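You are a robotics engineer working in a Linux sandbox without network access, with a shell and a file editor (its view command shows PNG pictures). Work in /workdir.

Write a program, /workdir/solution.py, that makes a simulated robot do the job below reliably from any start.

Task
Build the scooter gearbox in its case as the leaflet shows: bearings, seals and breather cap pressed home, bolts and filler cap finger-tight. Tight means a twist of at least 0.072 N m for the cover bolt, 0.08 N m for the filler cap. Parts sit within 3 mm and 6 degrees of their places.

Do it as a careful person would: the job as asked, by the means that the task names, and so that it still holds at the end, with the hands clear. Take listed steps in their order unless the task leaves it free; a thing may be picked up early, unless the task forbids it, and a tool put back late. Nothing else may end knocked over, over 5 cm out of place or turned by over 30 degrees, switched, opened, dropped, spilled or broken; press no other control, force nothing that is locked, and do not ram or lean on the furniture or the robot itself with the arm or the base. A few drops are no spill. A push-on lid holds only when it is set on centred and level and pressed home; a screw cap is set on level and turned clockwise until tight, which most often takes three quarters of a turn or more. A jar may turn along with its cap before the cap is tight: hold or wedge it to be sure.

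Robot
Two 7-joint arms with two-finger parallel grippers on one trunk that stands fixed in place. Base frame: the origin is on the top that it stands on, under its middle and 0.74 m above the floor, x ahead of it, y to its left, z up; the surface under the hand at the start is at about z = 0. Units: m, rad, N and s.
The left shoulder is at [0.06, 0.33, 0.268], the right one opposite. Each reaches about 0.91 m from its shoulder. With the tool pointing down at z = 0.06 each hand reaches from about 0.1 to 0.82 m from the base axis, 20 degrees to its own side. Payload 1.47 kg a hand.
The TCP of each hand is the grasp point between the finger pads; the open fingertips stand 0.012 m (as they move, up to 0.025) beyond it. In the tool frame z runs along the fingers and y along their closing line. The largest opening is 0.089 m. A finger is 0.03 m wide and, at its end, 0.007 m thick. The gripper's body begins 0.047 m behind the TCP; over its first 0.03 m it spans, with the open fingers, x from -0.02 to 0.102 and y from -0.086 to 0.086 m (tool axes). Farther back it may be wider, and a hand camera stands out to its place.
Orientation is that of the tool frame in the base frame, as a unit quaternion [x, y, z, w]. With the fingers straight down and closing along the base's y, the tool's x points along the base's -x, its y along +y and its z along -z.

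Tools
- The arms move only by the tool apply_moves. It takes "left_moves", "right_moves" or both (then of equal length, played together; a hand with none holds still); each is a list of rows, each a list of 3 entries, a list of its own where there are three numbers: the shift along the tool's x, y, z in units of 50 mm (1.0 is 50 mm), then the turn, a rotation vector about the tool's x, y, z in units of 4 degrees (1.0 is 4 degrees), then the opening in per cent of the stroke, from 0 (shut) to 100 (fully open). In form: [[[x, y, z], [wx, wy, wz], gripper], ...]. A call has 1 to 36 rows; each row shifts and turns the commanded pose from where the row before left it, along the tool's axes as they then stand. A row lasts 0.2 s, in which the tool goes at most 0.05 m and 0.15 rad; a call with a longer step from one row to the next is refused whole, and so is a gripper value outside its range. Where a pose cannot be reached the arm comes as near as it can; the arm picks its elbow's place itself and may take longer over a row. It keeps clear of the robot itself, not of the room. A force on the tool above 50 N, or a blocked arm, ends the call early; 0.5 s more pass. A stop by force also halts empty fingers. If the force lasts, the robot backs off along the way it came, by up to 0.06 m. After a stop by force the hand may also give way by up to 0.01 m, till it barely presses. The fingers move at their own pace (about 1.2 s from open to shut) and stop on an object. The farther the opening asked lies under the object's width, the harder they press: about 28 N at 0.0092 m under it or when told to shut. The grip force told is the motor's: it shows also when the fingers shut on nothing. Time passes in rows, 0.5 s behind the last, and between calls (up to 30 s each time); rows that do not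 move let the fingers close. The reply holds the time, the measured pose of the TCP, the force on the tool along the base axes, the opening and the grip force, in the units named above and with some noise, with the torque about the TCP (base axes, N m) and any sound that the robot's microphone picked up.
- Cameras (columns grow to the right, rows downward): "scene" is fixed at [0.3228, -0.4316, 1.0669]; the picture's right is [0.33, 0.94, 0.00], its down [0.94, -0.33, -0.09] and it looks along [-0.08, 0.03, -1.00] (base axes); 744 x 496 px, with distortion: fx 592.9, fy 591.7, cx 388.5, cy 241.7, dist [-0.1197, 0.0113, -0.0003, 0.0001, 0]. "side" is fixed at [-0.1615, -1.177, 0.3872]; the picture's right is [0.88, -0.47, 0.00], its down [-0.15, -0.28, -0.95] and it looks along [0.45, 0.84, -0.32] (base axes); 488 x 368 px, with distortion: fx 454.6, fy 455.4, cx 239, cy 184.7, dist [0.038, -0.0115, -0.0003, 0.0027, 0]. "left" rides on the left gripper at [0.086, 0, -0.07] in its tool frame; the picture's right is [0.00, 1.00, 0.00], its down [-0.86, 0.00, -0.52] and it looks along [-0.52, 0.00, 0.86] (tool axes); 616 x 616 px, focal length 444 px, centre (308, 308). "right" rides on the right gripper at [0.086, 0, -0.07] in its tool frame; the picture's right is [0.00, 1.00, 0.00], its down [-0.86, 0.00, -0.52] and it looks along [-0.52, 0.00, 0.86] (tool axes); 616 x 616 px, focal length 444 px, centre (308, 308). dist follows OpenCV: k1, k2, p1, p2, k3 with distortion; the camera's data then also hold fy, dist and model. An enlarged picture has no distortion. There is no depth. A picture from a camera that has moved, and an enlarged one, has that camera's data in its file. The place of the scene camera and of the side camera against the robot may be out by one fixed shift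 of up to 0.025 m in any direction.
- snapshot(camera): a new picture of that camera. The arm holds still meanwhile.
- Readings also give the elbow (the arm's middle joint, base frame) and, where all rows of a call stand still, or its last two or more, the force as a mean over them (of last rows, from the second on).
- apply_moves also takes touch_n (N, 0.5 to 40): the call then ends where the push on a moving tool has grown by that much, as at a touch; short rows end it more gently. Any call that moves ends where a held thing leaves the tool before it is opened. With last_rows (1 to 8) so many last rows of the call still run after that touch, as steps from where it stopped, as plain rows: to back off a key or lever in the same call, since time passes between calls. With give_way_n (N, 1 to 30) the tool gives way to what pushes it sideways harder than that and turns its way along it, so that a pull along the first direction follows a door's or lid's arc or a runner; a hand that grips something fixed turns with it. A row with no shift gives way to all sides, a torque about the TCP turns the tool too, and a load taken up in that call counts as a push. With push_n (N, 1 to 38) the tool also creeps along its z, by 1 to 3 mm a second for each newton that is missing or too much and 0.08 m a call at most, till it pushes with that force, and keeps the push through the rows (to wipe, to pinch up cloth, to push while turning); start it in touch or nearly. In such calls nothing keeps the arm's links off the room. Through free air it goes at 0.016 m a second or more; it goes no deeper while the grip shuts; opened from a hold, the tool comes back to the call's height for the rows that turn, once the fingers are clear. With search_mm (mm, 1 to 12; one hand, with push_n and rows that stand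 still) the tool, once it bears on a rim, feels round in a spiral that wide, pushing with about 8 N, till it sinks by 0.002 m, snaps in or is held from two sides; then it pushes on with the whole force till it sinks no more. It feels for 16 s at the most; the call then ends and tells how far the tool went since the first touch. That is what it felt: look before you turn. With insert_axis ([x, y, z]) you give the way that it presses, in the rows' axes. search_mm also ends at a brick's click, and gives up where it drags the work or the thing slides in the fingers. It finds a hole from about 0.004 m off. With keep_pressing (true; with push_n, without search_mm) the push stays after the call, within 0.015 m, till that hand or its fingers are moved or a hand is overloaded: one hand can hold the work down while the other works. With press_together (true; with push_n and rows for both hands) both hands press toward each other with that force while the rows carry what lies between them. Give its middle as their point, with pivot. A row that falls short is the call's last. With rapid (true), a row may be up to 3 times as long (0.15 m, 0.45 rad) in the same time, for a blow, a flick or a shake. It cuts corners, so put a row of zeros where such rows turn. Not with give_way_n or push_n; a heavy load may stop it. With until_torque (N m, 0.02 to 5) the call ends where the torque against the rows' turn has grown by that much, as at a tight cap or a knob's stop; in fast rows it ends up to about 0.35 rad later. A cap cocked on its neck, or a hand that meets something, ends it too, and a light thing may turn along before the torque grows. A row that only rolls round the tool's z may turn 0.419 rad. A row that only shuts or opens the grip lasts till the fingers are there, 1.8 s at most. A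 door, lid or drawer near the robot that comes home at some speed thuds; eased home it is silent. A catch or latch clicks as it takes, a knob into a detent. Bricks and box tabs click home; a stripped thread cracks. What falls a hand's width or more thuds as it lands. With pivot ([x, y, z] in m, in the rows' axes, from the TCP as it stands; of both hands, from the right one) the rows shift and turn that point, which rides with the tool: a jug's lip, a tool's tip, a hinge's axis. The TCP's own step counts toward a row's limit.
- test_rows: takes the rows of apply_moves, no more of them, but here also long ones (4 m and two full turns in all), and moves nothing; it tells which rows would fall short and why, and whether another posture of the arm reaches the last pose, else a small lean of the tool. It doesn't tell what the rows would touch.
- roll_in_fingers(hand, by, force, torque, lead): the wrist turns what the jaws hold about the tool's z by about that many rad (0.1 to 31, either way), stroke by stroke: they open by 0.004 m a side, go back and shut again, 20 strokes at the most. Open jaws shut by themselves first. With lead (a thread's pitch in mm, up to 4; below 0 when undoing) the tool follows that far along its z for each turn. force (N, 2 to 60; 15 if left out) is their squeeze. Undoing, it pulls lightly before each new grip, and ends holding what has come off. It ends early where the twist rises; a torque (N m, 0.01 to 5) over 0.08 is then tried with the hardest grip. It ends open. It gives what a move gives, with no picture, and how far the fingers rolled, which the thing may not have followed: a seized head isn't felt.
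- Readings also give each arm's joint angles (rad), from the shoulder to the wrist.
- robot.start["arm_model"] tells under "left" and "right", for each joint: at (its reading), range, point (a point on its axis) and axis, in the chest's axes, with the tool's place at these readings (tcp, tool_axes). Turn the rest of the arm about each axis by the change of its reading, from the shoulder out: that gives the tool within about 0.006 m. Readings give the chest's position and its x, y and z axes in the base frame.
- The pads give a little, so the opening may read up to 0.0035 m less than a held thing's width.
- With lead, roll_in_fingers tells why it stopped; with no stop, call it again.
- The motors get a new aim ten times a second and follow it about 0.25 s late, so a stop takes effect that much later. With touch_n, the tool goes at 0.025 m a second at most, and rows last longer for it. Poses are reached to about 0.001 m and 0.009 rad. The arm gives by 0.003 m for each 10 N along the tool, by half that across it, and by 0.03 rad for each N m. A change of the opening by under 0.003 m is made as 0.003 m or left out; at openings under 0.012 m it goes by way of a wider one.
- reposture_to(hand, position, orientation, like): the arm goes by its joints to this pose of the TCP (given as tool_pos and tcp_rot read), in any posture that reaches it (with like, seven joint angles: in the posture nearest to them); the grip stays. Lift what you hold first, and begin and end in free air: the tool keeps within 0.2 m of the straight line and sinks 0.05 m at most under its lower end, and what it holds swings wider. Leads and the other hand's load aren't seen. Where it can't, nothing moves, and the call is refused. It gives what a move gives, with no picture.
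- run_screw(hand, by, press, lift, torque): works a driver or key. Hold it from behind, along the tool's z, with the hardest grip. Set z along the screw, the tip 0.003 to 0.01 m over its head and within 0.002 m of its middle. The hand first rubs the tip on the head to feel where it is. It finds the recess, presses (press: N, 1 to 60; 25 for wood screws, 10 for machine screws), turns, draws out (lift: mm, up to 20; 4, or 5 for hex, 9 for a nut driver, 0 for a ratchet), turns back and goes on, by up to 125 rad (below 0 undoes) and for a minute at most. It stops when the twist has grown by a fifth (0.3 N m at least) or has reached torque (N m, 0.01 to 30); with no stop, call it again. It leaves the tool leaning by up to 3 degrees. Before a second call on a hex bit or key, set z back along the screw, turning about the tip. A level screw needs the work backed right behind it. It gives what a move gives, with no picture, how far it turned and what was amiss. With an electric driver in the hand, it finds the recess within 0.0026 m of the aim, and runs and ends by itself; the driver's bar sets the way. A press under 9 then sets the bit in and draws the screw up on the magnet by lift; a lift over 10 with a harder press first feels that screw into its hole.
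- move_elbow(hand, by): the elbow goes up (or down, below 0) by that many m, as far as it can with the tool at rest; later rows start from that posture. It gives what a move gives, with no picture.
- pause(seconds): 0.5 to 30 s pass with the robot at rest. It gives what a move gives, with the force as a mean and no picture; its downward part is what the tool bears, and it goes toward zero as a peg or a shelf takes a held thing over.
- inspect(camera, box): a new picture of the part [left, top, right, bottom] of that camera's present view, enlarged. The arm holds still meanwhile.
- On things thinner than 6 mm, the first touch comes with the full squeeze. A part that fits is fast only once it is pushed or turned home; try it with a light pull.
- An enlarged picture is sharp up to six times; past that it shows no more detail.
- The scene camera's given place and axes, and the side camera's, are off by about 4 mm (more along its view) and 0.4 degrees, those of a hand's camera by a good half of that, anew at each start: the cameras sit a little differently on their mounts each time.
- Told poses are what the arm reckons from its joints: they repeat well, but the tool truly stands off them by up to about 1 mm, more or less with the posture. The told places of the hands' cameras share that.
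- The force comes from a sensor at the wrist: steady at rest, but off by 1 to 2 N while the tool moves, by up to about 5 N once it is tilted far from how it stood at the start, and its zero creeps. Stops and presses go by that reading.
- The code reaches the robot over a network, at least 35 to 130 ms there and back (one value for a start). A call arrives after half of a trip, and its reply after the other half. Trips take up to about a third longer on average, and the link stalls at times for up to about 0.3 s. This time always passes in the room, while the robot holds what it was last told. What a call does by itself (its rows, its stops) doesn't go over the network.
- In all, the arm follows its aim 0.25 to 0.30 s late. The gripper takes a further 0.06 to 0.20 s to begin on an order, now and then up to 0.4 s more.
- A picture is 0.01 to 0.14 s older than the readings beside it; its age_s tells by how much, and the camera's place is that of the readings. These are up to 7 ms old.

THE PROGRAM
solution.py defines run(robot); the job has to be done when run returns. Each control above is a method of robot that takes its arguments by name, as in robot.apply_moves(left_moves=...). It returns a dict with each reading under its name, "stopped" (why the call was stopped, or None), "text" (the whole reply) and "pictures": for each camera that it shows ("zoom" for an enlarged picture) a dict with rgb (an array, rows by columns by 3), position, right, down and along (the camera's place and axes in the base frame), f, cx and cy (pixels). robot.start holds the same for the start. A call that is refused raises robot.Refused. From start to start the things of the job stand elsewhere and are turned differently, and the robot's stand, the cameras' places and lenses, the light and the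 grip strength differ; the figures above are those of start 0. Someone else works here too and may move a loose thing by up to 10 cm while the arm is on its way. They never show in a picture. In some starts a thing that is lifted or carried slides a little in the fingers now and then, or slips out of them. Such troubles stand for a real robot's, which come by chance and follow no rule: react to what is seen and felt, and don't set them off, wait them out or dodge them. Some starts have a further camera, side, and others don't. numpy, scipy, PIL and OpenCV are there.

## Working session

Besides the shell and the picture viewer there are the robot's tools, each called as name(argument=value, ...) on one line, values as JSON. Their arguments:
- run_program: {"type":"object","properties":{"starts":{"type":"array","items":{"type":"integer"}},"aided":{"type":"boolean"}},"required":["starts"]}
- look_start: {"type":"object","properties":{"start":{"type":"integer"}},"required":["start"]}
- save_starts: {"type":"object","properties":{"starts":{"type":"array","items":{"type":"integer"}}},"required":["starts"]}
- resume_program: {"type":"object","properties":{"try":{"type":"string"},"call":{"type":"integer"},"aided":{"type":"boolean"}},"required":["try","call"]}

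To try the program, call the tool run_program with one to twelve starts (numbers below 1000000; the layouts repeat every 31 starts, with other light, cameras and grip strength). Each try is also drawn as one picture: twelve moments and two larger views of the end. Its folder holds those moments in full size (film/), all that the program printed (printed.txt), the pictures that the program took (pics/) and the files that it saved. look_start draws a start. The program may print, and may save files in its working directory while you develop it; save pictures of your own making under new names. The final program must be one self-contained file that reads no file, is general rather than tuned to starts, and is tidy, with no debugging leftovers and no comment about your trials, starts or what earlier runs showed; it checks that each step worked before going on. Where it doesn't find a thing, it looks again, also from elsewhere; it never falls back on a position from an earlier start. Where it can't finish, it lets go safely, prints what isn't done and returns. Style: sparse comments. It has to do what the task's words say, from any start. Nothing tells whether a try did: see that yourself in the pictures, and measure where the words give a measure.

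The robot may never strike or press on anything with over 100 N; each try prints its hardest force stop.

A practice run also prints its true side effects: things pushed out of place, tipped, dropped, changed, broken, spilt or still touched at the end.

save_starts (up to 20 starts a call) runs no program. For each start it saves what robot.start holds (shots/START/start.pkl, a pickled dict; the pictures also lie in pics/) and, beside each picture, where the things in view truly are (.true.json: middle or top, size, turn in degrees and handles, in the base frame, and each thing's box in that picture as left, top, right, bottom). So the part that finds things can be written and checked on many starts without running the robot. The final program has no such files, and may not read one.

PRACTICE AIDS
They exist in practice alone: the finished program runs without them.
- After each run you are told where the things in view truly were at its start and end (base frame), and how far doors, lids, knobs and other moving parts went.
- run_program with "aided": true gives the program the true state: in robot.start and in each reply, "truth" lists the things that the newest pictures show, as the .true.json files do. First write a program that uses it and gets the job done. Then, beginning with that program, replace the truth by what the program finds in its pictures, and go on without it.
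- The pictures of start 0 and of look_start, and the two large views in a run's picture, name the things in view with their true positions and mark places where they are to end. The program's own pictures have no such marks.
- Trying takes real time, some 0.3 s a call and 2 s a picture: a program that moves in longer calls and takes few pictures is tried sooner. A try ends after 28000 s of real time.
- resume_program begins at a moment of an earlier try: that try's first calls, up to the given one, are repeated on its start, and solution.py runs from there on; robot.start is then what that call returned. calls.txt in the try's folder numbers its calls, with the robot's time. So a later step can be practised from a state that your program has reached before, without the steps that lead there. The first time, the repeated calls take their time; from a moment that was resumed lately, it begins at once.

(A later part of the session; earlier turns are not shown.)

```bash
cd /workdir && sed -n 1,330p src/f_job.py
```

```text
# The job

@dataclass(frozen=True)
class Grasp:
    """The fingertips go depth below the part's top and close on width, at a spot and in one of the turns."""
    depth: float
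    width: float
    turns: tuple = tuple(range(0, 360, 10))
    spot: tuple = (0.0, 0.0)
    play: float = 12.0


@dataclass(frozen=True)
class Seat:
    """Where a part belongs: a spot on the case's plan and the height of its top.

    The hand comes turned by turn degrees against the case. On its way down the part passes gates: at each it may
    catch at the first height over its home and is through at the second. It is lowered to stop over its home, or
    until it bears with limit N. It is then let go, pressed with the fingers opened to press, or screwed with a lead.
    """
    kind: Kind
    spot: tuple
    height: float
    turn: float
    gates: tuple
    stop: float
    limit: float = 6.0
    press: float = None
    lead: float = None

    def takes(self, place, home):
        """Whether a part with that pose needs no more than its pressing or screwing."""
        proud = self.gates[-1][1] if self.lead or self.press is not None else 2
        return distance(place[:3, 3], home[:3, 3]) < 2.5 and place[2, 3] < home[2, 3] + proud + 0.5 and tilt_of(place) < 5 * DEG


GRASPS = {
    LARGE_BEARING: Grasp(6.5, 39.6), MEDIUM_BEARING: Grasp(6, 34.6), SMALL_BEARING: Grasp(5.5, 31.6),
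    OUTPUT_SHAFT: Grasp(28, 16.6), INPUT_SHAFT: Grasp(28, 14.7), COUNTERSHAFT: Grasp(10.5, 14.7),
    FINAL_GEAR: Grasp(8.5, 30), WASHER: Grasp(4.5, 26, (90, 270)), DOWEL: Grasp(12.5, 12),
    GASKET: Grasp(5, 6.3, (-4, 176), (-3.5, -49.3)), COVER: Grasp(-1.5, 36.2, (90, 270), INPUT),
    BOLT: Grasp(6.5, 13, tuple(range(30, 360, 60)), play=10),
    OUTPUT_SEAL: Grasp(5, 32), INPUT_SEAL: Grasp(5, 26), BREATHER: Grasp(9, 14.5),
    FILLER: Grasp(8, 24.5, tuple(range(0, 360, 20))),
}
SEATS = (
    Seat(SMALL_BEARING, INPUT, 25.7, 0, ((8, 5.5),), 4.3, press=0),
    Seat(MEDIUM_BEARING, COUNTER, 26.7, 180, ((8, 5),), 3.8, press=0),
    Seat(LARGE_BEARING, OUTPUT, 27.7, 180, ((8, 4.5),), 3.3, press=0),
    Seat(OUTPUT_SHAFT, OUTPUT, 112, 180, ((8, 2),), 0),
    Seat(INPUT_SHAFT, INPUT, 100, 0, ((8, 2),), 0),
    Seat(COUNTERSHAFT, COUNTER, 71, 180, ((14, 10.5), (8, 2)), 0),
    Seat(FINAL_GEAR, OUTPUT, 65, 180, ((69, 64.5), (20, 15), (3, 2.5)), -1),
    Seat(WASHER, COUNTER, 60, 180, ((13, 6),), 4),
    Seat(DOWEL, DOWEL_HOLES[0], 73.6, 285, ((8, 6.5),), 3, 13, press=0),
    Seat(DOWEL, DOWEL_HOLES[1], 73.6, 105, ((8, 6.5),), 3, 13, press=0),
    Seat(GASKET, (0, 0), 65.3, 0, ((10, 7.5),), 5, 2),
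    Seat(COVER, (0, 0), 71.1, 0, ((47, 41), (35, 29), (9, 1.8)), -1.5, 8),
    *(Seat(BOLT, hole, 82, turn, ((25, 20), (11, 10.5)), 6, 4, lead=1.25)
      for hole, turn in zip(BOLT_HOLES, (205, 230, 215, 265))),
    Seat(OUTPUT_SEAL, OUTPUT, 88.4, 180, ((32.6, 27), (5, 3.8)), 1.5, press=19.5),
    Seat(INPUT_SEAL, INPUT, 88.4, 180, ((20.6, 15), (5, 3.8)), 1.5, press=17.5),
    Seat(BREATHER, NIPPLE, 89.5, 270, ((8.3, 5.5),), 1, press=0),
    Seat(FILLER, FILLER_HOLE, 88.6, 180, ((7, 6.1),), 2.5, 4, lead=1.5),
)
PROBES = ((0, 0), (0.9, 0), (-0.9, 0), (0, 0.9), (0, -0.9), (1.8, 0), (-1.8, 0), (1.2, 1.5), (-1.2, -1.5),
          (1.2, -1.5), (-1.2, 1.5))
SLIDE = (1.5, 0.3, 3, 2.5 * DEG, 5 * DEG, 2 * DEG)
ODD_PLAY = 8.0
PULLABLE = (LARGE_BEARING, OUTPUT_SEAL, INPUT_SEAL)
FLOOR = 24.0
FREE_SPOTS = tuple(product(range(80, 381, 30), (-700, -660, -620, -580)))
TIGHT = 0.12  # N m


def grasp_pose(kind, place, yaw, above=0.0):
    grasp = GRASPS[kind]
    tilt = tilt_of(place)
    lean = np.cross((0, 0, 1), place[:3, 2]) / np.sinc(tilt / np.pi) * (4 * DEG < tilt < 90 * DEG)
    return pose(carry(place, (*grasp.spot, -grasp.depth)), lean) @ upright(0, 0, tip_reach(grasp.width) + above, yaw)


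@cache
def odd_holds(kind):
    """Other ways to hold a part: a merit, the tool's pose in the part's frame, and the part's pose when set down.

    It is set down upright if the hold allows, or so nearly that it rights itself, or else on its side.
    """
    grasp, holds = GRASPS[kind], []
    tip = tip_reach(grasp.width)
    axis = np.linspace((0, 0, 0), (0, 0, -kind.height), 4 * kind.height)
    pad = np.array([(x, grasp.width / 2, tip - back) for x in range(-15, 16, 2) for back in range(0, 36, 2)])
    body = np.vstack([circle(*corner)[:, :3] for corner in kind.profile])
    rests = []
    for tilt in (0, *(() if kind.raised or kind is BOLT else (8, -8, 16, -16)), *((90, -90) if kind.height > 1.5 * kind.radius else ())):
        tilted = pose(turn=(0, tilt * DEG, 0)) @ pose((0, 0, kind.height / 2))
        rests.append((abs(tilt) / 8, pose((0, 0, -kind.height - carry(tilted, body)[:, 2].min())) @ tilted))
    for lean, side, bite, at in product(range(-150, 151, 10), (-12, -9, 0, 9, 12), (1, 2.5, 4, 6, 9), (0.3, 0.6, 1)):
        tool = pose((0, 0, -at * grasp.depth), (0, np.pi - lean * DEG, 0)) @ pose((side, 0, bite - tip))
        x, _, z = carry(inverse(tool), axis).T
        covered = kind.height * np.mean((abs(x) < 14) & (z < tip - 0.7) & (z > tip - 30))
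        if covered < min(3.5, 0.4 * kind.height) or within(kind.profile, carry(tool, pad) - (0, 0, 1.5), 1).any():
            continue
        costs = [(cost + 3 * (np.pi - tilt_of(rest @ tool)) ** 2, rest) for cost, rest in rests
                 if carry(rest @ tool, hull(round(grasp.width)))[:, 2].min() > -kind.height - 0.5 and (rest @ tool)[2, 2] < -0.45]
        if costs:
            cost, rest = min(costs, key=lambda entry: entry[0])
            holds.append((min(covered, 10) / 2 + min(bite, 4) / 2 - abs(side) / 10 - cost, tool, rest))
    return holds


def rolling_poses(kind, place, yaw):
    """The tool's poses before and after rolling a ring from its face onto its rim, and from there over."""
    x, y, table = place[:3, 3] - (0, 0, kind.height)
    tip = tip_reach(GRASPS[kind].width)
    return [[upright(x, y, table + height, yaw, pitch * DEG) @ pose((side, 0, bite - tip)) for pitch, height in ends]
            for side, bite, *ends in ((11.5, 2, (-64, kind.height / 2), (23, kind.radius)),
                                      (0, 4, (-28, kind.radius), (24, 0.6 * kind.radius + 0.4 * kind.height)))]


def nearest_turn(kind, place, yaw):
    """The yaw nearest to the given one at which the fingers suit a part."""
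    if kind.period:
        yaw += min(wrap(yaw_of(place) + np.array(GRASPS[kind].turns) * DEG - yaw), key=abs)
    return yaw


def leeway(kind, across, along, tilt):
    return across, across, along, tilt, tilt, 0.05 if kind.period else 1e-3


class Fitter:
    def __init__(self, robot):
        self.hand = Hand(robot, "right")
        self.bench = Bench(self.hand)
        self.kind = None
        self.origin = None
        self.held = None
        self.seen = None
        self.clearness = 0.0
        self.free = None
        self.home = None
        self.released = False
        self.missed = []

    # Taking a part

    def at_seat(self, seat, turn):
        """The hand's pose at a seat; a part that fits only one way is held with that turn."""
        home = self.bench.case @ level(*seat.spot, seat.height - CASE.top)
        return grasp_pose(seat.kind, home, yaw_of(home) + (turn if seat.kind.period > np.pi else seat.turn * DEG))

    def promise(self, tool, opening, discs):
        """The room for the open fingers on their way to a pose; less if they missed the part with such a grip."""
        gap = min(room(drawn_back(tool, by), opening, discs) for by in (0, 20))
        return gap - 20 * any(apart(tool, other, 15) < 7 for other in self.missed)

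    def best_grip(self, seat, place):
        """The best usual grip: its promise, the tool's pose, and a posture in which the wrist need not flip with it."""
        kind, grasp, discs = seat.kind, GRASPS[seat.kind], self.bench.obstacles(place)
        start, end = grasp_pose(kind, place, 0), self.at_seat(seat, 0)
        flipped = cramped(start) or cramped(end) and distance(start[:3, 3], SHOULDER) < FLIPPED_REACH
        grips = []
        for turn in np.array(grasp.turns) * DEG:
            tool = grasp_pose(kind, place, yaw_of(place) + turn)
            wrists = [wrist_angle(tool, flipped), wrist_angle(self.at_seat(seat, turn), flipped or cramped(end))]
            promise = min(self.promise(tool, grasp.width + grasp.play, discs), 15)
            grips.append((promise - abs(wrists[0] - wrists[1]) - 100 * np.maximum(np.abs(wrists) - 2.5, 0).sum(), promise, tool))
        _, promise, tool = max(grips, key=lambda grip: grip[0])
        return promise - 100 * (tilt_of(place) > 35 * DEG), tool, flipped

    def odd_grip(self, kind, place):
        """The best other grip: its merit and promise, and the poses of the part, the tool, and the part when set down."""
        discs, grips, best = self.bench.obstacles(place), [], (-100, -300, place, None, None)
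        discs = discs[np.linalg.norm(discs[:, :2] - place[:2, 3], axis=1) < discs[:, 2] + 300]
        for turn, (merit, hold, rest) in product(range(0, 360, 10), odd_holds(kind)):
            spin = level(0, 0, 0, turn * DEG + np.arctan2(place[2, 1], place[2, 0]))
            tool = place @ spin @ hold
            if tool[2, 2] < -0.45 and abs(tool[2, 1]) < 0.6:
                grips.append((merit - 2 * (1 + tool[2, 2]) - 4 * abs(tool[2, 1]), tool, spin, rest))
        for merit, tool, spin, rest in sorted(grips, key=lambda grip: -grip[0]):
            if merit - strain(tool) + 12 > best[0]:
                promise = min(self.promise(tool, GRASPS[kind].width + ODD_PLAY, discs), 6)
                grip = merit - strain(tool) + 2 * promise, promise, place, tool, rest @ inverse(spin)
                best = max(best, grip, key=lambda entry: entry[0])
        return best

    def look_closely(self, kind, place):
        """The pose of a loose part as seen from just above it."""
        view = self.hand.view_of(carry(place, ((0, 0, 0), (0, 0, -kind.height))), kind.radius + 14)
        found, share = measure(view, kind, place, 14, leeway(kind, 2, 0.1, 0.004))
        dbg("look", kind.name, found[:3, 3] - place[:3, 3], found[2, 3] - kind.top, share)
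        if share < 0.4:
            raise Trouble(f"the {kind.name} is no longer where it was")
        return found

    def hover(self, kind, tool, flipped, play):
        """Brings the open hand to above a pose."""
        grasp = GRASPS[kind]
        self.hand.asked = grasp.width + play
        self.bench.go_over(drawn_back(tool, grasp.depth + (45 if kind.radius < 50 else 110)), flipped)

    def pick(self, seat, known):
        """Takes a part with its usual grip; one that does not lie well for that is set right instead."""
        hand, kind = self.hand, seat.kind
        self.bench.forget(known)
        self.bench.tried.append((kind, known[:3, 3]))
        if self.missed:
            hand.left_at = known[:3, 3]
        promise, tool, flipped = self.best_grip(seat, known)
        dbg("usual", promise, tilt_of(known) / DEG)
        if kind.profile and (promise < (-4 if hand.left_at is None else 1.5) or len(self.missed) > 3):
            ways = [known] + [other_way_up(kind, known)] * (kind is DOWEL)
            _, other, *grip = max((self.odd_grip(kind, way) for way in ways), key=lambda grip: grip[0])
            dbg("odd", other, grip[1] is not None and (grip[1][:3, 2], tilt_of(grip[2]) / DEG))
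            if other > promise or other > 0:
                self.set_right(kind, *grip)
                raise Trouble(f"the {kind.name} had to be set right")
        if promise < -80:
            raise GiveUp(f"the {kind.name} lies where the fingers cannot take it")
        self.missed.append(tool)
        self.hover(kind, tool, flipped, GRASPS[kind].play)
        place = self.look_closely(kind, known)
        yaw = nearest_turn(kind, place, yaw_of(tool))
        self.origin = self.origin or (place, yaw)
        self.close_on(kind, grasp_pose(kind, place, yaw))
        self.learn_hold(kind, place)
        self.lift()

    def close_on(self, kind, tool):
        hand, grasp = self.hand, GRASPS[kind]
        if not hand.line(drawn_back(tool, abs(grasp.depth) + 12), step=15, touch_n=5):
            hand.line(tool, step=3, rest=1, touch_n=5)
        if hand.xyz[2] > tool[2, 3] + 2.5:
            raise Trouble(f"the fingers met something beside the {kind.name}")
        hand.grip(0)
        dbg("grip", hand.opening, hand.xyz - tool[:3, 3], hand.force)
        if abs(hand.opening - grasp.width) > 2.5:
            raise Trouble(f"the fingers missed the {kind.name}")
        self.kind = kind

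    def lift(self):
        self.hand.holds = self.hand.opening
        self.hand.shift(z=25, step=5)
        self.missed.clear()

    def learn_hold(self, kind, place):
        """Measures the gripped part while it still rests, so that its height is known."""
        hand = self.hand
        view = hand.view_of(carry(place, kind.edges[:, :3]), 8)
        resting, self.clearness = fit([view], kind.edges, place, leeway(kind, 2, 0.01, 0.02), (2, 1, 0.5, 0.25))
        seen, share = fit([view], kind.edges, resting, leeway(kind, 1, 1, 0.02))
        self.held, self.seen = inverse(hand.pose) @ resting, inverse(hand.pose) @ seen
        dbg("ref", (inverse(hand.pose) @ place)[:3, 3], self.held[:3, 3], self.seen[:3, 3], self.seen[:2, 2] / DEG, self.clearness, share)
        if self.clearness < 0.25:
            raise Trouble(f"the fingers have no proper hold of the {kind.name}")

    def check_hold(self):
        """Measures how the part has shifted in the fingers."""
        if self.seen is None:
            return
        hand, kind = self.hand, self.kind
        expected = hand.pose @ self.seen
        view = hand.view_of(carry(expected, kind.edges[:, :3]), 8)
        reaches = (4, 2, 1, 0.5, 0.25) if kind.radius > 50 else (1, 0.5, 0.25)
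        place, share = fit([view], kind.edges, expected, leeway(kind, 1, 1, 0.02), reaches)
        if share < 0.85 * self.clearness:
            guesses = search_about(view, kind, expected, hand.pose @ pose((0, 0, 21)), SLIDE)
            other, better = max((fit([view], kind.edges, guess, leeway(kind, 1, 1, 0.04)) for guess in guesses),
                                key=lambda entry: entry[1])
            dbg("wide", share, better)
            if better > 1.15 * share:
                place, share = other, better
        seen = inverse(hand.pose) @ place
        shift = (seen - self.seen)[:3, 3]
        sight = (self.seen[:3, 3] - LENS) / np.linalg.norm(self.seen[:3, 3] - LENS)
        dbg("hold", self.held[:3, 3], shift, np.cross(shift, sight)[1], seen[:2, 2] / DEG, share)
        if share < 0.45 * self.clearness:
            raise Trouble(f"the {kind.name} sits badly in the fingers")
        if kind.radius < 50 and abs(np.cross(shift, sight)[1]) < 0.35:
            # Distance from the lens is the least sure, so it is kept unless the part has moved across the picture.
            shift -= sight * (shift @ sight)
            seen[:3, 3] = self.seen[:3, 3] + shift
        self.held = pose(self.held[:3, 3] + shift, turn_of(seen)) if kind.radius < 50 else seen
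        self.seen = seen

    # Setting it in

    def locate(self, seat):
        """Measures the case anew, by its uppermost layer and from where the hand now is; gives a part's pose when home."""
        kind, height = self.bench.layer
        place, view = self.bench.case @ level(0, 0, height - CASE.top), self.hand.view()
        fits = [fit([view], kind.edges, place @ level(x, y, 0), (1, 1, 0.5, 0.002, 0.002, 0.003), (1.5, 0.7, 0.35))
                for x, y in product((0, -2.5, 2.5, -5, 5), repeat=2)]
        found, share = max(fits, key=lambda entry: entry[1] - 0.025 * apart(entry[0], place, 0))
        dbg("locate", found[:3, 3] - place[:3, 3], (yaw_of(found) - yaw_of(place)) / DEG, share)
        return (found if share > 0.22 else place) @ level(*seat.spot, seat.height - height)

    def holding_at(self, home, yaw, above=0.0):
        """The tool pose that holds the part level over its home; a round part is turned so that the hand has yaw."""
        if self.kind.period < np.pi:
            home = level(*home[:3, 3], yaw - yaw_of(inverse(self.held)))
        return pose((0, 0, above)) @ home @ inverse(self.held)

    def over(self, home):
        """How far the held part is above its home."""
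        return (self.hand.pose @ self.held)[2, 3] - home[2, 3]

    def take_to(self, place, yaw, above):
        tool = self.holding_at(place, yaw)
        flipped = cramped(tool) or self.hand.flipped and abs(wrist_angle(tool, True)) < 2.7
        self.bench.carry_to(pose((0, 0, above)) @ tool, flipped, self.kind, self.held)

    def bring(self, seat, yaw):
        """Brings the held part to just short of its seat and measures both; gives the part's pose when home."""
        hand, bench = self.hand, self.bench
        self.take_to(self.home, yaw, bench.built_up + self.kind.height + 16 - seat.height)
        self.check_hold()
        if tilt_of(self.held) < 175 * DEG:
            raise Trouble(f"the {self.kind.name} hangs askew in the fingers")
        if hand.line(self.holding_at(self.locate(seat), yaw, seat.gates[0][0] + 5), step=15, rest=1, touch_n=6):
            raise Trouble(f"the {self.kind.name} met something above its seat")
        self.check_hold()
        return self.locate(seat)

    def line_up(self, tool):
        """Goes to a pose just short of a gate and makes sure that the part's foot is centred there."""
        hand, foot = self.hand, carry(self.held, (0, 0, -self.kind.height))
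        aim = tool
        for _ in range(4):
```

```bash
cd /workdir && sed -n 330,640p src/f_job.py; cat src/g_run.py
```

```text
        for _ in range(4):
            if hand.line(aim, step=3, touch_n=6):
                break
            miss = carry(hand.pose, foot) - carry(tool, foot)
            dbg("lined", miss)
            if np.hypot(*miss[:2]) < 0.4:
                break
            aim = pose(miss * (-0.5, -0.5, 0)) @ aim
            hand.shift(z=3)

    def feed(self, home, stop, limit):
        """Lowers the part in small steps, giving way sideways, until it is down to stop over its home or it bears."""
        hand, free = self.hand, self.free
        for _ in range(int(self.over(home) - stop) + 8):
            push = hand.force - free
            if self.over(home) < stop + 0.4 or push[2] > limit:
                break
            hand.shift(*0.2 * push[:2] * (np.hypot(*push[:2]) > 1), -1.3)
        dbg("fed", self.over(home), hand.force - free)

    def enter(self, home, yaw, gates, stop, limit, sweep=1.0):
        """Takes the part down through the gates, feeling round for each one at which it catches."""
        hand = self.hand
        self.free = hand.force
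        for number, (mouth, through) in enumerate(gates):
            for tried, (x, y) in enumerate(PROBES):
                if tried or not number:
                    shift = sweep * level(0, 0, 0, yaw)[:3, :2] @ (x, y)
                    self.line_up(self.holding_at(pose(shift) @ home, yaw, mouth + 2))
                elif self.over(home) > mouth + 4:
                    hand.shift(z=mouth + 2 - self.over(home), step=2, touch_n=4)
                self.feed(home, through - 1.2 if number + 1 < len(gates) else stop, limit)
                if self.over(home) < through:
                    break
                hand.ease()
                hand.shift(z=max(mouth + 5 - self.over(home), 3), step=2)
                self.check_hold()
            else:
                raise Trouble(f"the {self.kind.name} does not go into its seat")

    def let_go(self, play):
        hand = self.hand
        hand.ease()
        hand.grip(hand.opening + play)
        hand.shift(z=abs(GRASPS[self.kind].depth) + 10, step=5)

    def press(self, seat, home, yaw):
        """Presses a part home with the fingertips."""
        hand = self.hand
        tool = upright(*home[:3, 3] + (0, 0, tip_reach(seat.press)), yaw)
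        hand.grip(seat.press)
        if hand.tips > home[2, 3] + 30:
            hand.line(pose((0, 0, 20)) @ tool, step=10, touch_n=4)
        hand.line(pose((0, 0, -2)) @ tool, step=1.5, touch_n=4)
        dbg("touch", hand.tips - home[2, 3])
        for force in (15, 28, 38, 46, 49):
            if hand.snapped or force > 40 and hand.tips < home[2, 3] + 0.7:
                break
            hand.bear_down(force)
            dbg("press", hand.tips - home[2, 3], hand.force, hand.snapped)
        proud = hand.tips - home[2, 3]
        hand.ease()
        hand.shift(z=10, step=5)
        if not hand.snapped and proud > (2 if seat.kind is DOWEL else 1.2):
            raise Trouble(f"the {seat.kind.name} stands proud of its seat")

    def sight(self, kind, home, above):
        """The pose of a part that stands about so far above its home, and the share of its edges that show."""
        view = self.hand.view_of(carry(pose((0, 0, above)) @ home, kind.edges[:, :3]), 8)
        guesses = [pose((0, 0, above + step)) @ home for step in (0, -2, 2, 4)]
        if 0 < kind.period < np.pi:
            guesses = [best_turn(view, kind.edges, guess, kind.period)[1] for guess in guesses]
        place, share = max((fit([view], kind.edges, guess, leeway(kind, 0.5, 1, 0.01), (1.5, 0.7, 0.3)) for guess in guesses),
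                           key=lambda entry: entry[1])
        dbg("sight", kind.name, (place - home)[:3, 3], place[:2, 2] / DEG, share)
        return place, share

    def screw(self, seat, home, above):
        """Runs a part that stands so far above its home down its thread and tightens it."""
        hand, kind, stopped = self.hand, seat.kind, False
        hand.ease()
        for _ in range(9):
            if not hand.holds:
                hand.grip(GRASPS[kind].width + 8)
                place, share = self.sight(kind, home, above)
                if share < 0.3:
                    raise Trouble(f"the {kind.name} does not show in its hole")
                above = place[2, 3] - home[2, 3]
                yaw = yaw_of(hand.pose) + 60 * DEG * (hand.reading("joint angles")[6] > -1.8)
                hand.line(grasp_pose(kind, place, nearest_turn(kind, place, yaw)), step=3)
                if stopped and self.tighten():
                    hand.shift(z=GRASPS[kind].depth + 10, step=5)
                    return
            rolled, stopped = hand.roll(13, seat.lead)
            above = max(above - seat.lead * rolled / (2 * np.pi), 0)
        raise Trouble(f"the {kind.name} does not come tight")

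    def tighten(self):
        """Turns the part in small steps until it holds a steady twist."""
        hand, opening = self.hand, self.hand.opening
        twists, zero = [], hand.twist
        hand.grip(0)
        while len(twists) < 20 and not (len(twists) > 2 and min(twists[-3:]) > TIGHT):
            hand.line(hand.aim @ pose(turn=(0, 0, 1.5 * DEG)))
            twists.append(hand.twist - zero)
        dbg("twists", zero, np.array(twists), hand.opening)
        hand.grip(opening)
        return min(twists[-3:]) > TIGHT

    def confirm(self, seat, home):
        kind = seat.kind
        self.hand.rise_to(seat.height + (70 if kind.radius < 50 else 120), step=15)
        place, share = self.sight(kind, home, 0)
        proud = seat.press is None and place[2, 3] > home[2, 3] + (3.5 if seat.lead else 2)
        if share < 0.35 or proud or tilt_of(place) > 4.5 * DEG:
            raise Trouble(f"the {kind.name} does not sit in its place")

    # Starting over

    def set_down(self, place, yaw):
        """Lowers the held part onto the table or into its stand and lets go of it."""
        hand = self.hand
        try:
            self.check_hold()
            self.enter(place, yaw, ((18, 3),), -1, 4, 1.5)
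        except Trouble:
            if not hand.holds:
                raise
            hand.line(self.holding_at(place, yaw, -2), step=1.5, touch_n=3)
        down = self.over(place) < 4
        self.let_go(6)
        if down:
            self.bench.loose.append((self.kind, place))
            hand.left_at = None

    def resting_place(self, rest):
        """A place and a yaw of the hand for setting down the held part, which will have the pose rest there."""
        kind, discs = self.kind, self.bench.obstacles(self.bench.case)
        stands = tilt_of(rest) < 45 * DEG
        if stands and (kind.raised or kind is BOLT):
            places = [self.origin[0] if self.origin else level(*self.bench.last_seen[kind])]
        else:
            places = [level(*spot, kind.height) for spot in FREE_SPOTS]
            places.sort(key=lambda place: -leeway_of(kind, place, discs[discs[:, 3] > 0]))

        def merit(option):
            tool = self.holding_at(*option)
            wrist_out = distance(wrist_of(tool), SHOULDER) - distance(tool[:3, 3], SHOULDER)
            top_out = (tool @ self.held @ rest)[:2, 2] @ (tool[:2, 3] - SHOULDER[:2]) / distance(tool[:3, 3], SHOULDER)
            return min(room(tool, self.hand.opening + 6, discs[discs[:, 3] > 0]), 15) - strain(tool) + wrist_out / 100 + 5 * top_out

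        return max(product(places[:6], np.arange(0, 360, 15) * DEG), key=merit)

    def set_right(self, kind, place, tool, rest):
        """Takes a part that lies badly with an odd grip and sets it down where and as it can be taken better."""
        hand = self.hand
        self.missed.append(tool)
        self.hover(kind, tool, cramped(tool), ODD_PLAY)
        self.close_on(kind, tool)
        self.held, self.seen = inverse(hand.pose) @ place @ inverse(rest), None
        self.held[1, 3] = 0
        self.lift()
        place, yaw = self.resting_place(rest)
        tool = self.holding_at(place, yaw)
        dbg("rest", place[:3, 3], yaw / DEG, tilt_of(rest) / DEG, tool[:3, 2])
        self.bench.go_over(pose((0, 0, 45)) @ tool, cramped(tool), 260)
        self.set_down(place, yaw)
        if tilt_of(rest) > 45 * DEG:
            self.bench.forget(place)
            hand.left_at = place[:3, 3]

    def comes_out(self, seat, yaw):
        """Tries a ring in its seat with a light pull; if it comes, the hand holds it."""
        hand, kind = self.hand, seat.kind
        hand.grip(GRASPS[kind].width + 4)
        with suppress(Trouble):
            self.close_on(kind, grasp_pose(kind, self.home, yaw, max(GRASPS[kind].depth + FLOOR - seat.height - 1.5, 0)))
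            self.learn_hold(kind, self.home)
            hand.holds = hand.opening
            if not hand.shift(z=12, step=1.5, touch_n=6):
                return True
        self.let_go(3)
        return False

    def turn_over(self, kind):
        """Sets the held ring down where there is room and rolls it over onto its other face."""
        hand, width, discs = self.hand, GRASPS[kind].width, self.bench.obstacles(self.bench.case)
        discs = discs[discs[:, 3] > 0]

        def merit(option):
            tools = [tool for ends in rolling_poses(kind, *option) for tool in ends]
            gaps = [room(tool @ pose((0, 0, -back)), width + 6, discs) for tool in tools for back in (0, 100)]
            return min(*gaps, leeway_of(kind, option[0], discs) - 15, 20) - 3 * max(map(strain, tools))

        place, yaw = max(product([level(*spot, kind.height) for spot in FREE_SPOTS], np.arange(0, 360, 20) * DEG), key=merit)
        dbg("turn over", place[:3, 3], yaw / DEG, merit((place, yaw)))
        self.origin, self.released = (place, yaw), False
        hand.rise_to(self.bench.built_up + kind.height + 35, step=5)
        self.take_to(place, yaw, 30)
        self.set_down(place, yaw)
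        self.bench.forget(place)
        hand.left_at = place[:3, 3]
        hand.grip(width + 6)
        hand.through([pose((0, 0, 35)) @ tool for tool in (hand.aim, rolling_poses(kind, place, yaw)[0][0])])
        for start, end in rolling_poses(kind, self.look_closely(kind, place), yaw):
            hand.line(pose((0, 0, 4)) @ start, step=6, touch_n=4)
            hand.line(start, step=1.5, touch_n=3)
            hand.grip(0)
            dbg("rolling", hand.opening, hand.xyz - start[:3, 3], hand.force)
            if abs(hand.opening - width) > 2.5:
                break
            hand.through([pose((0, 0, 12)) @ tool for tool in (start, end)])
            hand.line(pose((0, 0, -2)) @ end, step=1.5, touch_n=2)
            hand.ease()
            dbg("rolled", hand.opening, hand.xyz - end[:3, 3], hand.force)
            hand.grip(width + 4)

    def back_off(self):
        """Puts back what the hand still holds and takes the open hand away."""
        hand = self.hand
        with suppress(Trouble):
            if hand.holds and self.seen is not None:
                hand.ease()
                hand.rise_to(self.bench.built_up + self.kind.height + 30, step=5)
                self.take_to(*self.origin, 30)
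                self.set_down(*self.origin)
        with suppress(Trouble):
            if hand.holds:
                hand.line(at_height(hand.aim, 30), step=5, touch_n=4)
        hand.holds = 0.0
        with suppress(Trouble):
            hand.ease()
            if not hand.asked:
                hand.grip(min(hand.opening + 6, STROKE))
            hand.line(drawn_back(hand.aim, 30), step=5)

    def revisit(self, seat):
        """The pose of a part that was let go at its seat, if it is still there."""
        kind, mouth = seat.kind, seat.gates[0][0]
        tool = self.at_seat(seat, 0)
        self.hover(kind, pose((0, 0, mouth)) @ tool, cramped(tool), GRASPS[kind].play)
        self.home = self.locate(seat)
        view = self.hand.view_of(carry(self.home, ((0, 0, 0), (0, 0, mouth))), kind.radius + 12)
        guesses = [pose((0, 0, z)) @ self.home for z in np.arange(0, mouth + 4, 4)]
        place, share = max((measure(view, kind, guess, 6, leeway(kind, 2, 2, 0.05)) for guess in guesses),
                           key=lambda entry: entry[1])
        dbg("revisit", (place - self.home)[:3, 3], place[:2, 2] / DEG, share)
        return place if share > 0.5 else None

    def find(self, seat):
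        """Where the part is: at its seat if it was just let go there, where it has fallen, or where it was seen."""
        released, self.released = self.released, False
        place = self.revisit(seat) if released else None
        if place is None and self.hand.left_at is not None:
            place = self.bench.hunt(seat.kind, self.hand.left_at)
        return self.bench.where(seat.kind) if place is None else place

    def attempt(self, seat):
        hand, kind = self.hand, seat.kind
        place, yaw = self.find(seat), yaw_of(self.at_seat(seat, 0))
        dbg("found", kind.middle(place), tilt_of(place) / DEG)
        if seat.takes(place, self.home):
            self.hover(kind, grasp_pose(kind, place, yaw), cramped(self.at_seat(seat, 0)), GRASPS[kind].play)
        else:
            self.pick(seat, place)
            self.home = self.bring(seat, yaw)
            hand.snapped = False
            self.enter(self.home, yaw, seat.gates, seat.stop, seat.limit)
            place, self.released = hand.pose @ self.held, True
            if not seat.lead:
                self.let_go(3 if seat.height < CASE.top and seat.press is not None else 6)
        if seat.lead:
            self.screw(seat, self.home, (place - self.home)[2, 3])
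        elif seat.press is not None:
            self.press(seat, self.home, yaw)
            if kind in PULLABLE and not hand.snapped and self.comes_out(seat, yaw):
                self.turn_over(kind)
                raise Trouble(f"the {kind.name} did not hold and has been turned over")
        self.confirm(seat, self.home)

    def install(self, seat):
        hand, bench, kind = self.hand, self.bench, seat.kind
        self.home = bench.case @ level(*seat.spot, seat.height - CASE.top)
        self.origin, self.released, self.missed, hand.left_at, hand.snapped = None, False, [], None, False
        for _ in range(10):
            try:
                self.attempt(seat)
                break
            except (Trouble, hand.robot.Refused) as trouble:
                dbg("TROUBLE", trouble)
                print(f"{trouble}; starting over")
                self.back_off()
        else:
            raise GiveUp(f"the {kind.name} could not be fitted")
        bench.wanted[kind] -= 1
        bench.fitted.append((kind, self.home))
        bench.built_up = max(bench.built_up, seat.height)
        if kind.period > np.pi:
            bench.layer = (kind, seat.height)

    def prepare(self):
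        for shift in (0, 30, -30):
            self.bench = Bench(self.hand)
            with suppress(Trouble):
                self.bench.survey(shift)
                self.bench.calibrate()
                return self.bench.note_stands()
        raise GiveUp("the case could not be measured")


def run(robot):
    fitter, spare = Fitter(robot), Hand(robot, "left")
    remaining = list(SEATS)
    try:
        spare.rise_to(390)
        spare.line(upright(320, 170, 400, -20 * DEG))
        fitter.prepare()
        while remaining:
            fitter.install(remaining[0])
            remaining.pop(0)
    except (GiveUp, Trouble, robot.Refused) as trouble:
        print(f"Stopped: {trouble}. Not fitted: {', '.join(seat.kind.name for seat in remaining)}.")
        with suppress(robot.Refused):
            fitter.back_off()
    else:
        print("The gearbox is assembled.")
    with suppress(Trouble, robot.Refused):
        fitter.hand.rise_to(240)
```

```bash
cd /workdir && cat src/z_dev.py dev/build.py dev/full.py dev/drops3.py dev/sum.py dev/final.py; ls dev; ls runs | tail -20
```

```text
import sys, time, json, pickle, base64, zlib
np.set_printoptions(precision=2, suppress=True, linewidth=200)
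LOG = open('log.txt', 'w')
def fmt(a):
    if isinstance(a, (float, np.floating)): return f'{a:.2f}'
    return str(a)
ERR = open('err.txt', 'w')
def dbg(*a):
    if a and isinstance(a[0], str) and a[0] == 'err': ERR.write(f'{SPY[0].n} ' + ' '.join(f'{x:.2f}' for x in np.r_[a[1], a[2]]) + '\n'); ERR.flush(); return
    LOG.write('   ' + ' '.join(fmt(x) for x in a) + '\n'); LOG.flush()
JOINTS = []
TRUTH = open('truth.jsonl', 'w')
class Spy:
    def __init__(self, robot, n):
        self._r, self.n = robot, n
        self.start, self.Refused = robot.start, robot.Refused
    def __getattr__(self, name):
        def call(**k):
            try: r = getattr(self._r, name)(**k)
            except self.Refused as e:
                LOG.write(f'{self.n} {name} REFUSED {e}\n'); raise
            self.n += 1
            if name in ('inspect', 'snapshot') and r.get('truth'):
                TRUTH.write(json.dumps(dict(n=self.n, t=[(t['name'], t['centre'], t['yaw'], t['tilt'], t['foot_top_z']) for t in r['truth']])) + '\n'); TRUTH.flush()
            s = f'{self.n} {name[:6]}'
            for key, v in k.items():
                if key.endswith('_moves'):
                    s += f' {key[0]}{len(v)} d={np.round(50*np.sum([x[0] for x in v],0),1)} w={np.round(4*np.sum([x[1] for x in v],0),1)} g={v[-1][2]*.888:.1f}'
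                elif key not in ('position', 'orientation', 'like', 'hand', 'camera'): s += f' {key}={v}'
            if 'right_tool_pos' in r and name not in ('inspect', 'snapshot'):
                R = Rotation.from_quat(r['right_tcp_rot']).as_matrix()
                s += f" -> t={r['t']:.0f} p={np.round(1000*np.array(r['right_tool_pos']),1)} yaw={yaw_of(R)/DEG:.1f} tilt={np.round(R[:2,2]/DEG,1)} F={np.round(r['right_force'],1)} T={np.round(r['right_torque'],2)} o={1000*r['right_opening']:.1f}/{r['right_grip_force']:.0f}"
                if JOINTS: s += f" q={np.round(r['right_joint angles'],2)}"
            if r.get('stopped'): s += " STOP " + r['stopped'].replace('the force on the tool changed by as much as was asked', 'touch').split('; the commanded pose now')[0]
            extra = [l for l in r['text'].split('\n') if l.strip() and not l.startswith(('t:', 'left_', 'right_', 'chest', 'truth', 'stopped')) and 'joints allow' not in l]
            if name not in ('inspect', 'snapshot') and extra: s += ' || ' + ' '.join(extra)[:400]
            LOG.write(s + '\n'); LOG.flush()
            return r
        return call
KINDS = {k.name: k for k in KIT}
def freeze(f):
    b = f.bench
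    d = dict(gains=f.hand.gains, holds=f.hand.holds, lens=f.hand.lens, aim=f.hand.aim, mount=f.hand.mount, asked=f.hand.asked, held=f.held, kind=f.kind and f.kind.name,
             loose=[(k.name, p) for k, p in b.loose], wanted={k.name: n for k, n in b.wanted.items()},
             bench={k: v for k, v in vars(b).items() if k not in ('hand', 'loose', 'wanted', 'tried')},
             own={k: v for k, v in vars(f).items() if k not in ('hand', 'bench', 'kind', 'held', 'other')})
    d['bench']['layer'] = (b.layer[0].name, b.layer[1]); d['left_at'] = f.hand.left_at
    d['bench']['fitted'] = [(k.name, p) for k, p in b.fitted]; d['bench']['last_seen'] = {k.name: p for k, p in b.last_seen.items()}
    return base64.b64encode(zlib.compress(pickle.dumps(d, 2))).decode()
def thaw(f, text):
    d = pickle.loads(zlib.decompress(base64.b64decode(text))); b = f.bench
    f.hand.lens = d.get('lens', pose((85.3, -0.39, -69.68), np.array([.05, .145, .087]) * DEG) @ pose(turn=Rotation.from_matrix(LENS_AXES).as_rotvec()))
    f.hand.gains[:] = d.get('gains', 1); f.hand.holds = d.get('holds', 0.0); f.hand.aim = d['aim']; f.hand.mount[:] = d['mount']; f.hand.asked = d['asked']; f.held = d['held']; f.kind = KINDS.get(d['kind'])
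    b.loose = [(KINDS[k], p) for k, p in d['loose']]; b.wanted = {KINDS[k]: n for k, n in d['wanted'].items()}
    vars(b).update(d['bench']); vars(f).update(d['own'])
    b.layer = (KINDS.get(b.layer[0], b.layer[0]), b.layer[1]); f.hand.left_at = d.get('left_at')
    b.fitted = [(KINDS[k], p) for k, p in b.fitted]; b.last_seen = {KINDS[k]: p for k, p in b.last_seen.items()}
    if not b.fitted:
        b.forget(b.places(CASE)[0]); b.wanted[CASE] = 0; b.fitted = [(CASE, b.case)]
        left = dict(b.wanted)
        for seat in SEATS:
            if left[seat.kind] < KIT[seat.kind]: left[seat.kind] += 1; b.fitted.append((seat.kind, b.case @ level(*seat.spot, seat.height - CASE.top)))
        if b.places(INPUT_SHAFT) and b.places(OUTPUT_SHAFT): b.note_stands()
def mark(f, name):
    f.hand.stay(1)
    with open('state.jsonl', 'a') as o: o.write(json.dumps(dict(name=name, call=f.hand.robot.n, state=freeze(f))) + '\n')
    LOG.write(f'===== {name} at call {f.hand.robot.n}\n'); LOG.flush()
def begin(robot):
    f = Fitter(Spy(robot, RESUME['call'] if RESUME else 0))
    if RESUME: thaw(f, RESUME['state'])
    SPY.append(f.hand.robot)
    return f
def save(view, name, items=(), scale=1):
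    im = np.ascontiguousarray(view.rgb[..., ::-1])
    im = cv2.resize(im, None, fx=scale, fy=scale, interpolation=cv2.INTER_CUBIC)
    for edges, place in items:
        for u in view.sighted(edges, place)[2]:
            cv2.circle(im, tuple(np.round(((u + .5) * scale - .5) * 16).astype(int)), 12, (0, 255, 0), -1, cv2.LINE_AA, 4)
    cv2.imwrite(name + '.jpg', im)
_fit = fit
SPY = []
BEST = {}
def fit(views, edges, start, *a, **k):
    r = _fit(views, edges, start, *a, **k)
    if len(views) <= 2 and not (len(a) > 1 and tuple(a[1]) == (3, 1.5)) and SPY and r[1] > BEST.get(SPY[0].n, -1):
        BEST[SPY[0].n] = r[1]
        save(views[0], f'fit_{SPY[0].n:04d}', [(edges, r[0])])
        with open('fits.jsonl', 'a') as o: o.write(json.dumps(dict(n=SPY[0].n, kind=[k.name for k in KIT if k.edges is edges], by=sys._getframe(1).f_code.co_name, start=start.tolist(), found=r[0].tolist(), share=r[1], told=views[0].told.tolist(), tool=views[0].tool.tolist(), mount=views[0].mount.tolist(), others=[v.told.tolist() for v in views[1:]])) + '\n')
    return r

def tr(f, *names):
    for t in f.hand.robot.snapshot(camera='right').get('truth', []):
        if any(n in t['name'] for n in names): dbg('T', t['name'], t['centre'], t['yaw'], t['tilt'], t['foot_top_z'])

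START0 = {'arm_model': {'left': {'at': [0.71681, -0.08762, 0.23143, 1.73817, 0.02007, 1.48842, -2.19545], 'range': [[-3.05433, 3.05433], [-2.02458, 2.05949], [-3.05433, 3.05433], [-0.05236, 3.15905], [-3.05433, 3.05433], [-1.65806, 3.10669], [-3.05433, 3.05433]], 'point': [[0.06, 0.33, 0.0], [0.06, 0.33, 0.0], [0.0407, 0.3468, 0.2919], [0.0711, 0.3043, 0.2964], [0.2733, 0.0214, 0.3455], [0.2733, 0.0214, 0.3455], [0.3178, -0.0402, 0.2486]], 'axis': [[0.0, 0.0, -1.0], [0.657, 0.7539, 0.0], [0.066, -0.0575, -0.9962], [0.8118, 0.5836, 0.0201], [-0.5831, 0.8083, 0.0819], [0.811, 0.5851, 0.0], [-0.0003, 0.0003, 1.0]], 'slides': [False, False, False, False, False, False, False], 'tcp': [0.3178, -0.0403, 0.0988], 'tool_axes': [[-1.0, -0.0003, -0.0003], [-0.0003, 1.0, -0.0003], [0.0003, -0.0003, -1.0]]}, 'right': {'at': [-1.5139, -0.2618, -0.03246, 1.97885, -0.0082, 1.42593, 1.59994], 'range': [[-3.05433, 3.05433], [-2.02458, 2.05949], [-3.05433, 3.05433], [-0.05236, 3.15905], [-3.05433, 3.05433], [-1.65806, 3.10669], [-3.05433, 3.05433]], 'point': [[0.06, -0.33, 0.0], [0.06, -0.33, 0.0], [0.0557, -0.2543, 0.283], [0.0569, -0.305, 0.2966], [0.0656, -0.655, 0.3234], [0.0656, -0.655, 0.3234], [0.0676, -0.7308, 0.2263]], 'axis': [[0.0, 0.0, 1.0], [0.9984, 0.0569, 0.0], [-0.0147, 0.2584, 0.9659], [0.9996, 0.0256, 0.0084], [0.0265, -0.989, -0.1458], [0.9996, 0.0267, 0.0003], [0.0003, 0.0015, -1.0]], 'slides': [False, False, False, False, False, False, False], 'tcp': [0.0677, -0.7306, 0.0765], 'tool_axes': [[-1.0, 0.0024, -0.0003], [0.0024, 1.0, 0.0015], [0.0003, 0.0015, -1.0]]}}, 'chest position': [-0.0, -0.0001, 0.2678]}
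def dev_arm(side): return Arm(START0, side)

FUSE = [None]
_follow = Hand.follow
def follow(self, path, **options):
    """Forced drops for practice: the fingers open after so many rows of a carry."""
    if FUSE[0] is None or not self.holds: return _follow(self, path, **options)
    if len(path) + 2 < FUSE[0] and sys._getframe(2).f_code.co_name != 'line_up':
        FUSE[0] -= len(path) + 2
        return _follow(self, path, **options)
    cut = int(np.clip(FUSE[0] - 1, 0, len(path) - 1)); FUSE[0] = None
    path = list(path[:cut + 3]) + [path[min(cut + 2, len(path) - 1)]] * 2
    poses = [self.aim] + path
    rows = [[list(np.round(s[:3, 3] / 50, 6)), list(np.round(turn_of(s) / (4 * DEG), 6)), 0.0 if i < cut else min(100.0, (self.holds + 12) / .888)]
            for i, s in enumerate(inverse(a) @ b for a, b in zip(poses, poses[1:]))]
    holds, self.holds = self.holds, 0.0
    self.use('apply_moves', right_moves=rows[:36]); self.aim = self.pose
    self.use('apply_moves', right_moves=[[[0, 0, 0], [0, 0, 0], min(100.0, (holds + 12) / .888)]] * 3)
    self.asked = self.opening
    dbg('DROPPED', poses[min(cut + 2, len(poses) - 1)][:3, 3])
    self.holds = 999; self.stay(1)
Hand.follow = follow
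def dice(robot):
    return np.random.default_rng(zlib.crc32(robot.start['pictures']['scene']['rgb'].tobytes()))
"""build.py main.py [try mark]"""
import sys,json,glob
src=''.join(open(f).read() for f in sorted(glob.glob('/workdir/src/[a-y]_*.py')))
res=None
if len(sys.argv)>2:
    d=glob.glob(f'/workdir/runs/{sys.argv[2]}*')[0]
    res=[r for r in map(json.loads,open(d+'/state.jsonl')) if r['name']==sys.argv[3]][-1]
    print(d.split('/')[-1],'call',res['call'])
open('/workdir/solution.py','w').write(src+f'RESUME = {res!r}\n'+open('/workdir/src/z_dev.py').read()+open(sys.argv[1]).read())
import py_compile; py_compile.compile('/workdir/solution.py',cfile='/tmp/x.pyc',doraise=True)
def run(robot):
    f = begin(robot); hand = f.hand
    if not RESUME:
        left = Hand(hand.robot, 'left')
        left.rise_to(390); left.line(upright(320,170,400,-20*DEG))
        f.prepare()
        mark(f, 's0')
    first = FIRST if 'FIRST' in globals() else int(RESUME['name'][1:]) if RESUME else 0
    try:
        for n, seat in list(enumerate(SEATS))[first:globals().get('LAST', 99)]:
            dbg('#####', n, seat.kind.name)
            f.install(seat)
            mark(f, f's{n + 1}')
        hand.rise_to(240)
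        print('done')
    except (GiveUp, Trouble) as e:
        print('gave up at', n, e); dbg('GAVE UP', e)
    import resource; dbg('RSS', resource.getrusage(resource.RUSAGE_SELF).ru_maxrss // 1024)
def _screw(self, seat, home, above): self.let_go(6)
_confirm = Fitter.confirm
Fitter.screw = _screw
Fitter.confirm = lambda self, seat, home: None if seat.lead else _confirm(self, seat, home)
_use = Hand.use
LIMIT = [1e9]
def use(self, control, **k):
    if self.robot.n > LIMIT[0] and not self.holds:
        LIMIT[0] = 1e9; raise GiveUp('too many calls')
    return _use(self, control, **k)
Hand.use = use
def run(robot):
    f = begin(robot); hand = f.hand
    rng = np.random.default_rng(SEED) if RESUME else dice(robot)
    if not RESUME:
        left = Hand(hand.robot, 'left')
        left.rise_to(390); left.line(upright(320,170,400,-20*DEG))
        f.prepare()
        mark(f, 's0')
    first = int(RESUME['name'][1:]) if RESUME else 0
    skip = set(globals().get('SKIP', ())); out = []
    global print
    say, print = __import__('builtins').print, lambda *a: None
    for n, seat in list(enumerate(SEATS))[first:globals().get('LAST', 99)]:
        if n in skip: continue
        FUSE[0] = int(rng.integers(5, 26)) if rng.random() < CHANCE.get(n, CHANCE[None]) else None
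        dbg('#####', n, seat.kind.name, FUSE[0]); drop = FUSE[0] is not None
        LIMIT[0] = hand.robot.n + 420
        try:
            f.install(seat)
            if drop: out.append(f'{n}')
        except (GiveUp, Trouble) as e:
            dbg('GAVE UP', e); out.append(f'{n}!'); FUSE[0] = None; LIMIT[0] = 1e9; f.back_off()
            f.bench.wanted[seat.kind] -= 1
            if n < 3: skip |= {(4, 5, 3)[n], 6, 7}
            if n in (3, 5): skip |= {6, 7}
            if n == 11: break
        mark(f, f's{n + 1}')
    hand.rise_to(240)
    say(' '.join(out))
"""sum.py runprefix: one line for each seat with trouble"""
import sys,glob,re,json
NAMES={'small bearing':'small ball','medium bearing':'medium ball','large bearing':'large ball','gasket':'gasket','cover':'gearbox cover','dowel':'dowel','bolt':'bolt','output seal':'output','input seal':'input','breather cap':'breather','filler cap':'filler'}
SHORT=[('slipped','slip'),('no longer','gone'),('set right','right'),('missed','miss'),('met something beside','beside'),('cannot reach','reach'),('does not sit','nosit'),('does not go','noenter'),('badly','badhold'),('askew','askew'),('no proper','nohold'),('turned over','turned'),('proud','proud'),('above its seat','above'),('on its way','way')]
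for d in sorted(glob.glob(f'/workdir/runs/{sys.argv[1]}*')):
    seats=[]; n=0
    for l in open(d+'/log.txt'):
        m=re.match(r'(\d+) ',l)
        if m: n=int(m[1])
        if '#####' in l: seats.append(dict(t=l.strip()[6:],a=n,ev=[],b=n,snap=0))
        if not seats: continue
        s=seats[-1]; s['b']=n
        if 'heard' in l and 'snap' in l: s['snap']=1
        if l.startswith('   TROUBLE'): s['ev'].append(next((b for a,b in SHORT if a in l),l.strip()[8:40]))
        if l.startswith('   GAVE'): s['ev'].append('GAVEUP:'+l.strip()[8:][-22:])
        if l.startswith('   found') and s['ev']:
            v=[float(x) for x in re.findall(r'-?\d+\.?\d*',l)]; s['ev'].append('(%d,%d,%d|%d)'%tuple(round(x) for x in v))
    for s in seats:
        k=int(s['t'].split()[0]); nosnap=k in (0,1,2,16,17,18) and not s['snap']
        if s['ev'] or nosnap: print(d.split('start')[1],s['t'],f"{s['a']}+{s['b']-s['a']}",' '.join(s['ev'])[:int(sys.argv[2]) if len(sys.argv)>2 else 230],'NOSNAP'*nosnap, 'FAIL'*any('GAVE' in e for e in s['ev']))
"""Builds the tidy solution.py."""
import glob, re, py_compile
src = ''.join(open(f).read() for f in sorted(glob.glob('/workdir/src/[a-y]_*.py')))
src = ''.join(l for l in src.splitlines(True) if not l.strip().startswith('dbg('))
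src = src.replace(" if 'arm_model' in robot.start else dev_arm(side)", "")
assert 'dbg' not in src and 'dev_' not in src
open('/workdir/solution.py', 'w').write(src)
py_compile.compile('/workdir/solution.py', cfile='/tmp/x.pyc', doraise=True)
print(len(src.splitlines()), 'lines;', sum(len(l) > 120 for l in src.splitlines()), 'long')
base0.py
build.py
case_fit.pkl
dropdata.py
drops.py
drops2.py
drops3.py
fake.py
final.py
full.py
g1.py
g2.py
g3.py
g4.py
geo.py
m1.py
m10.py
m2.py
m3.py
m4.py
m5.py
m6.py
m7.py
m8.py
m9.py
mont.py
off.py
rect.py
seat.sh
show.sh
sub.py
sum.py
survey_data.py
t1.py
t10.py
t11.py
t12.py
t13.py
t14.py
t15.py
t16.py
t17.py
t18.py
t19.py
t2.py
t20.py
t21.py
t22.py
t3.py
t4.py
t5.py
t6.py
t7.py
t8.py
t9.py
tru.py
x_body.py
x_flip.py
x_probe.py
x_reach.py
045_start501
046_start501
047_start600
047_start601
047_start602
047_start603
047_start604
047_start605
047_start606
047_start607
047_start608
047_start609
047_start610
047_start619
048_start607
049_start619
050_start650
050_start666
050_start700
050_start715
```

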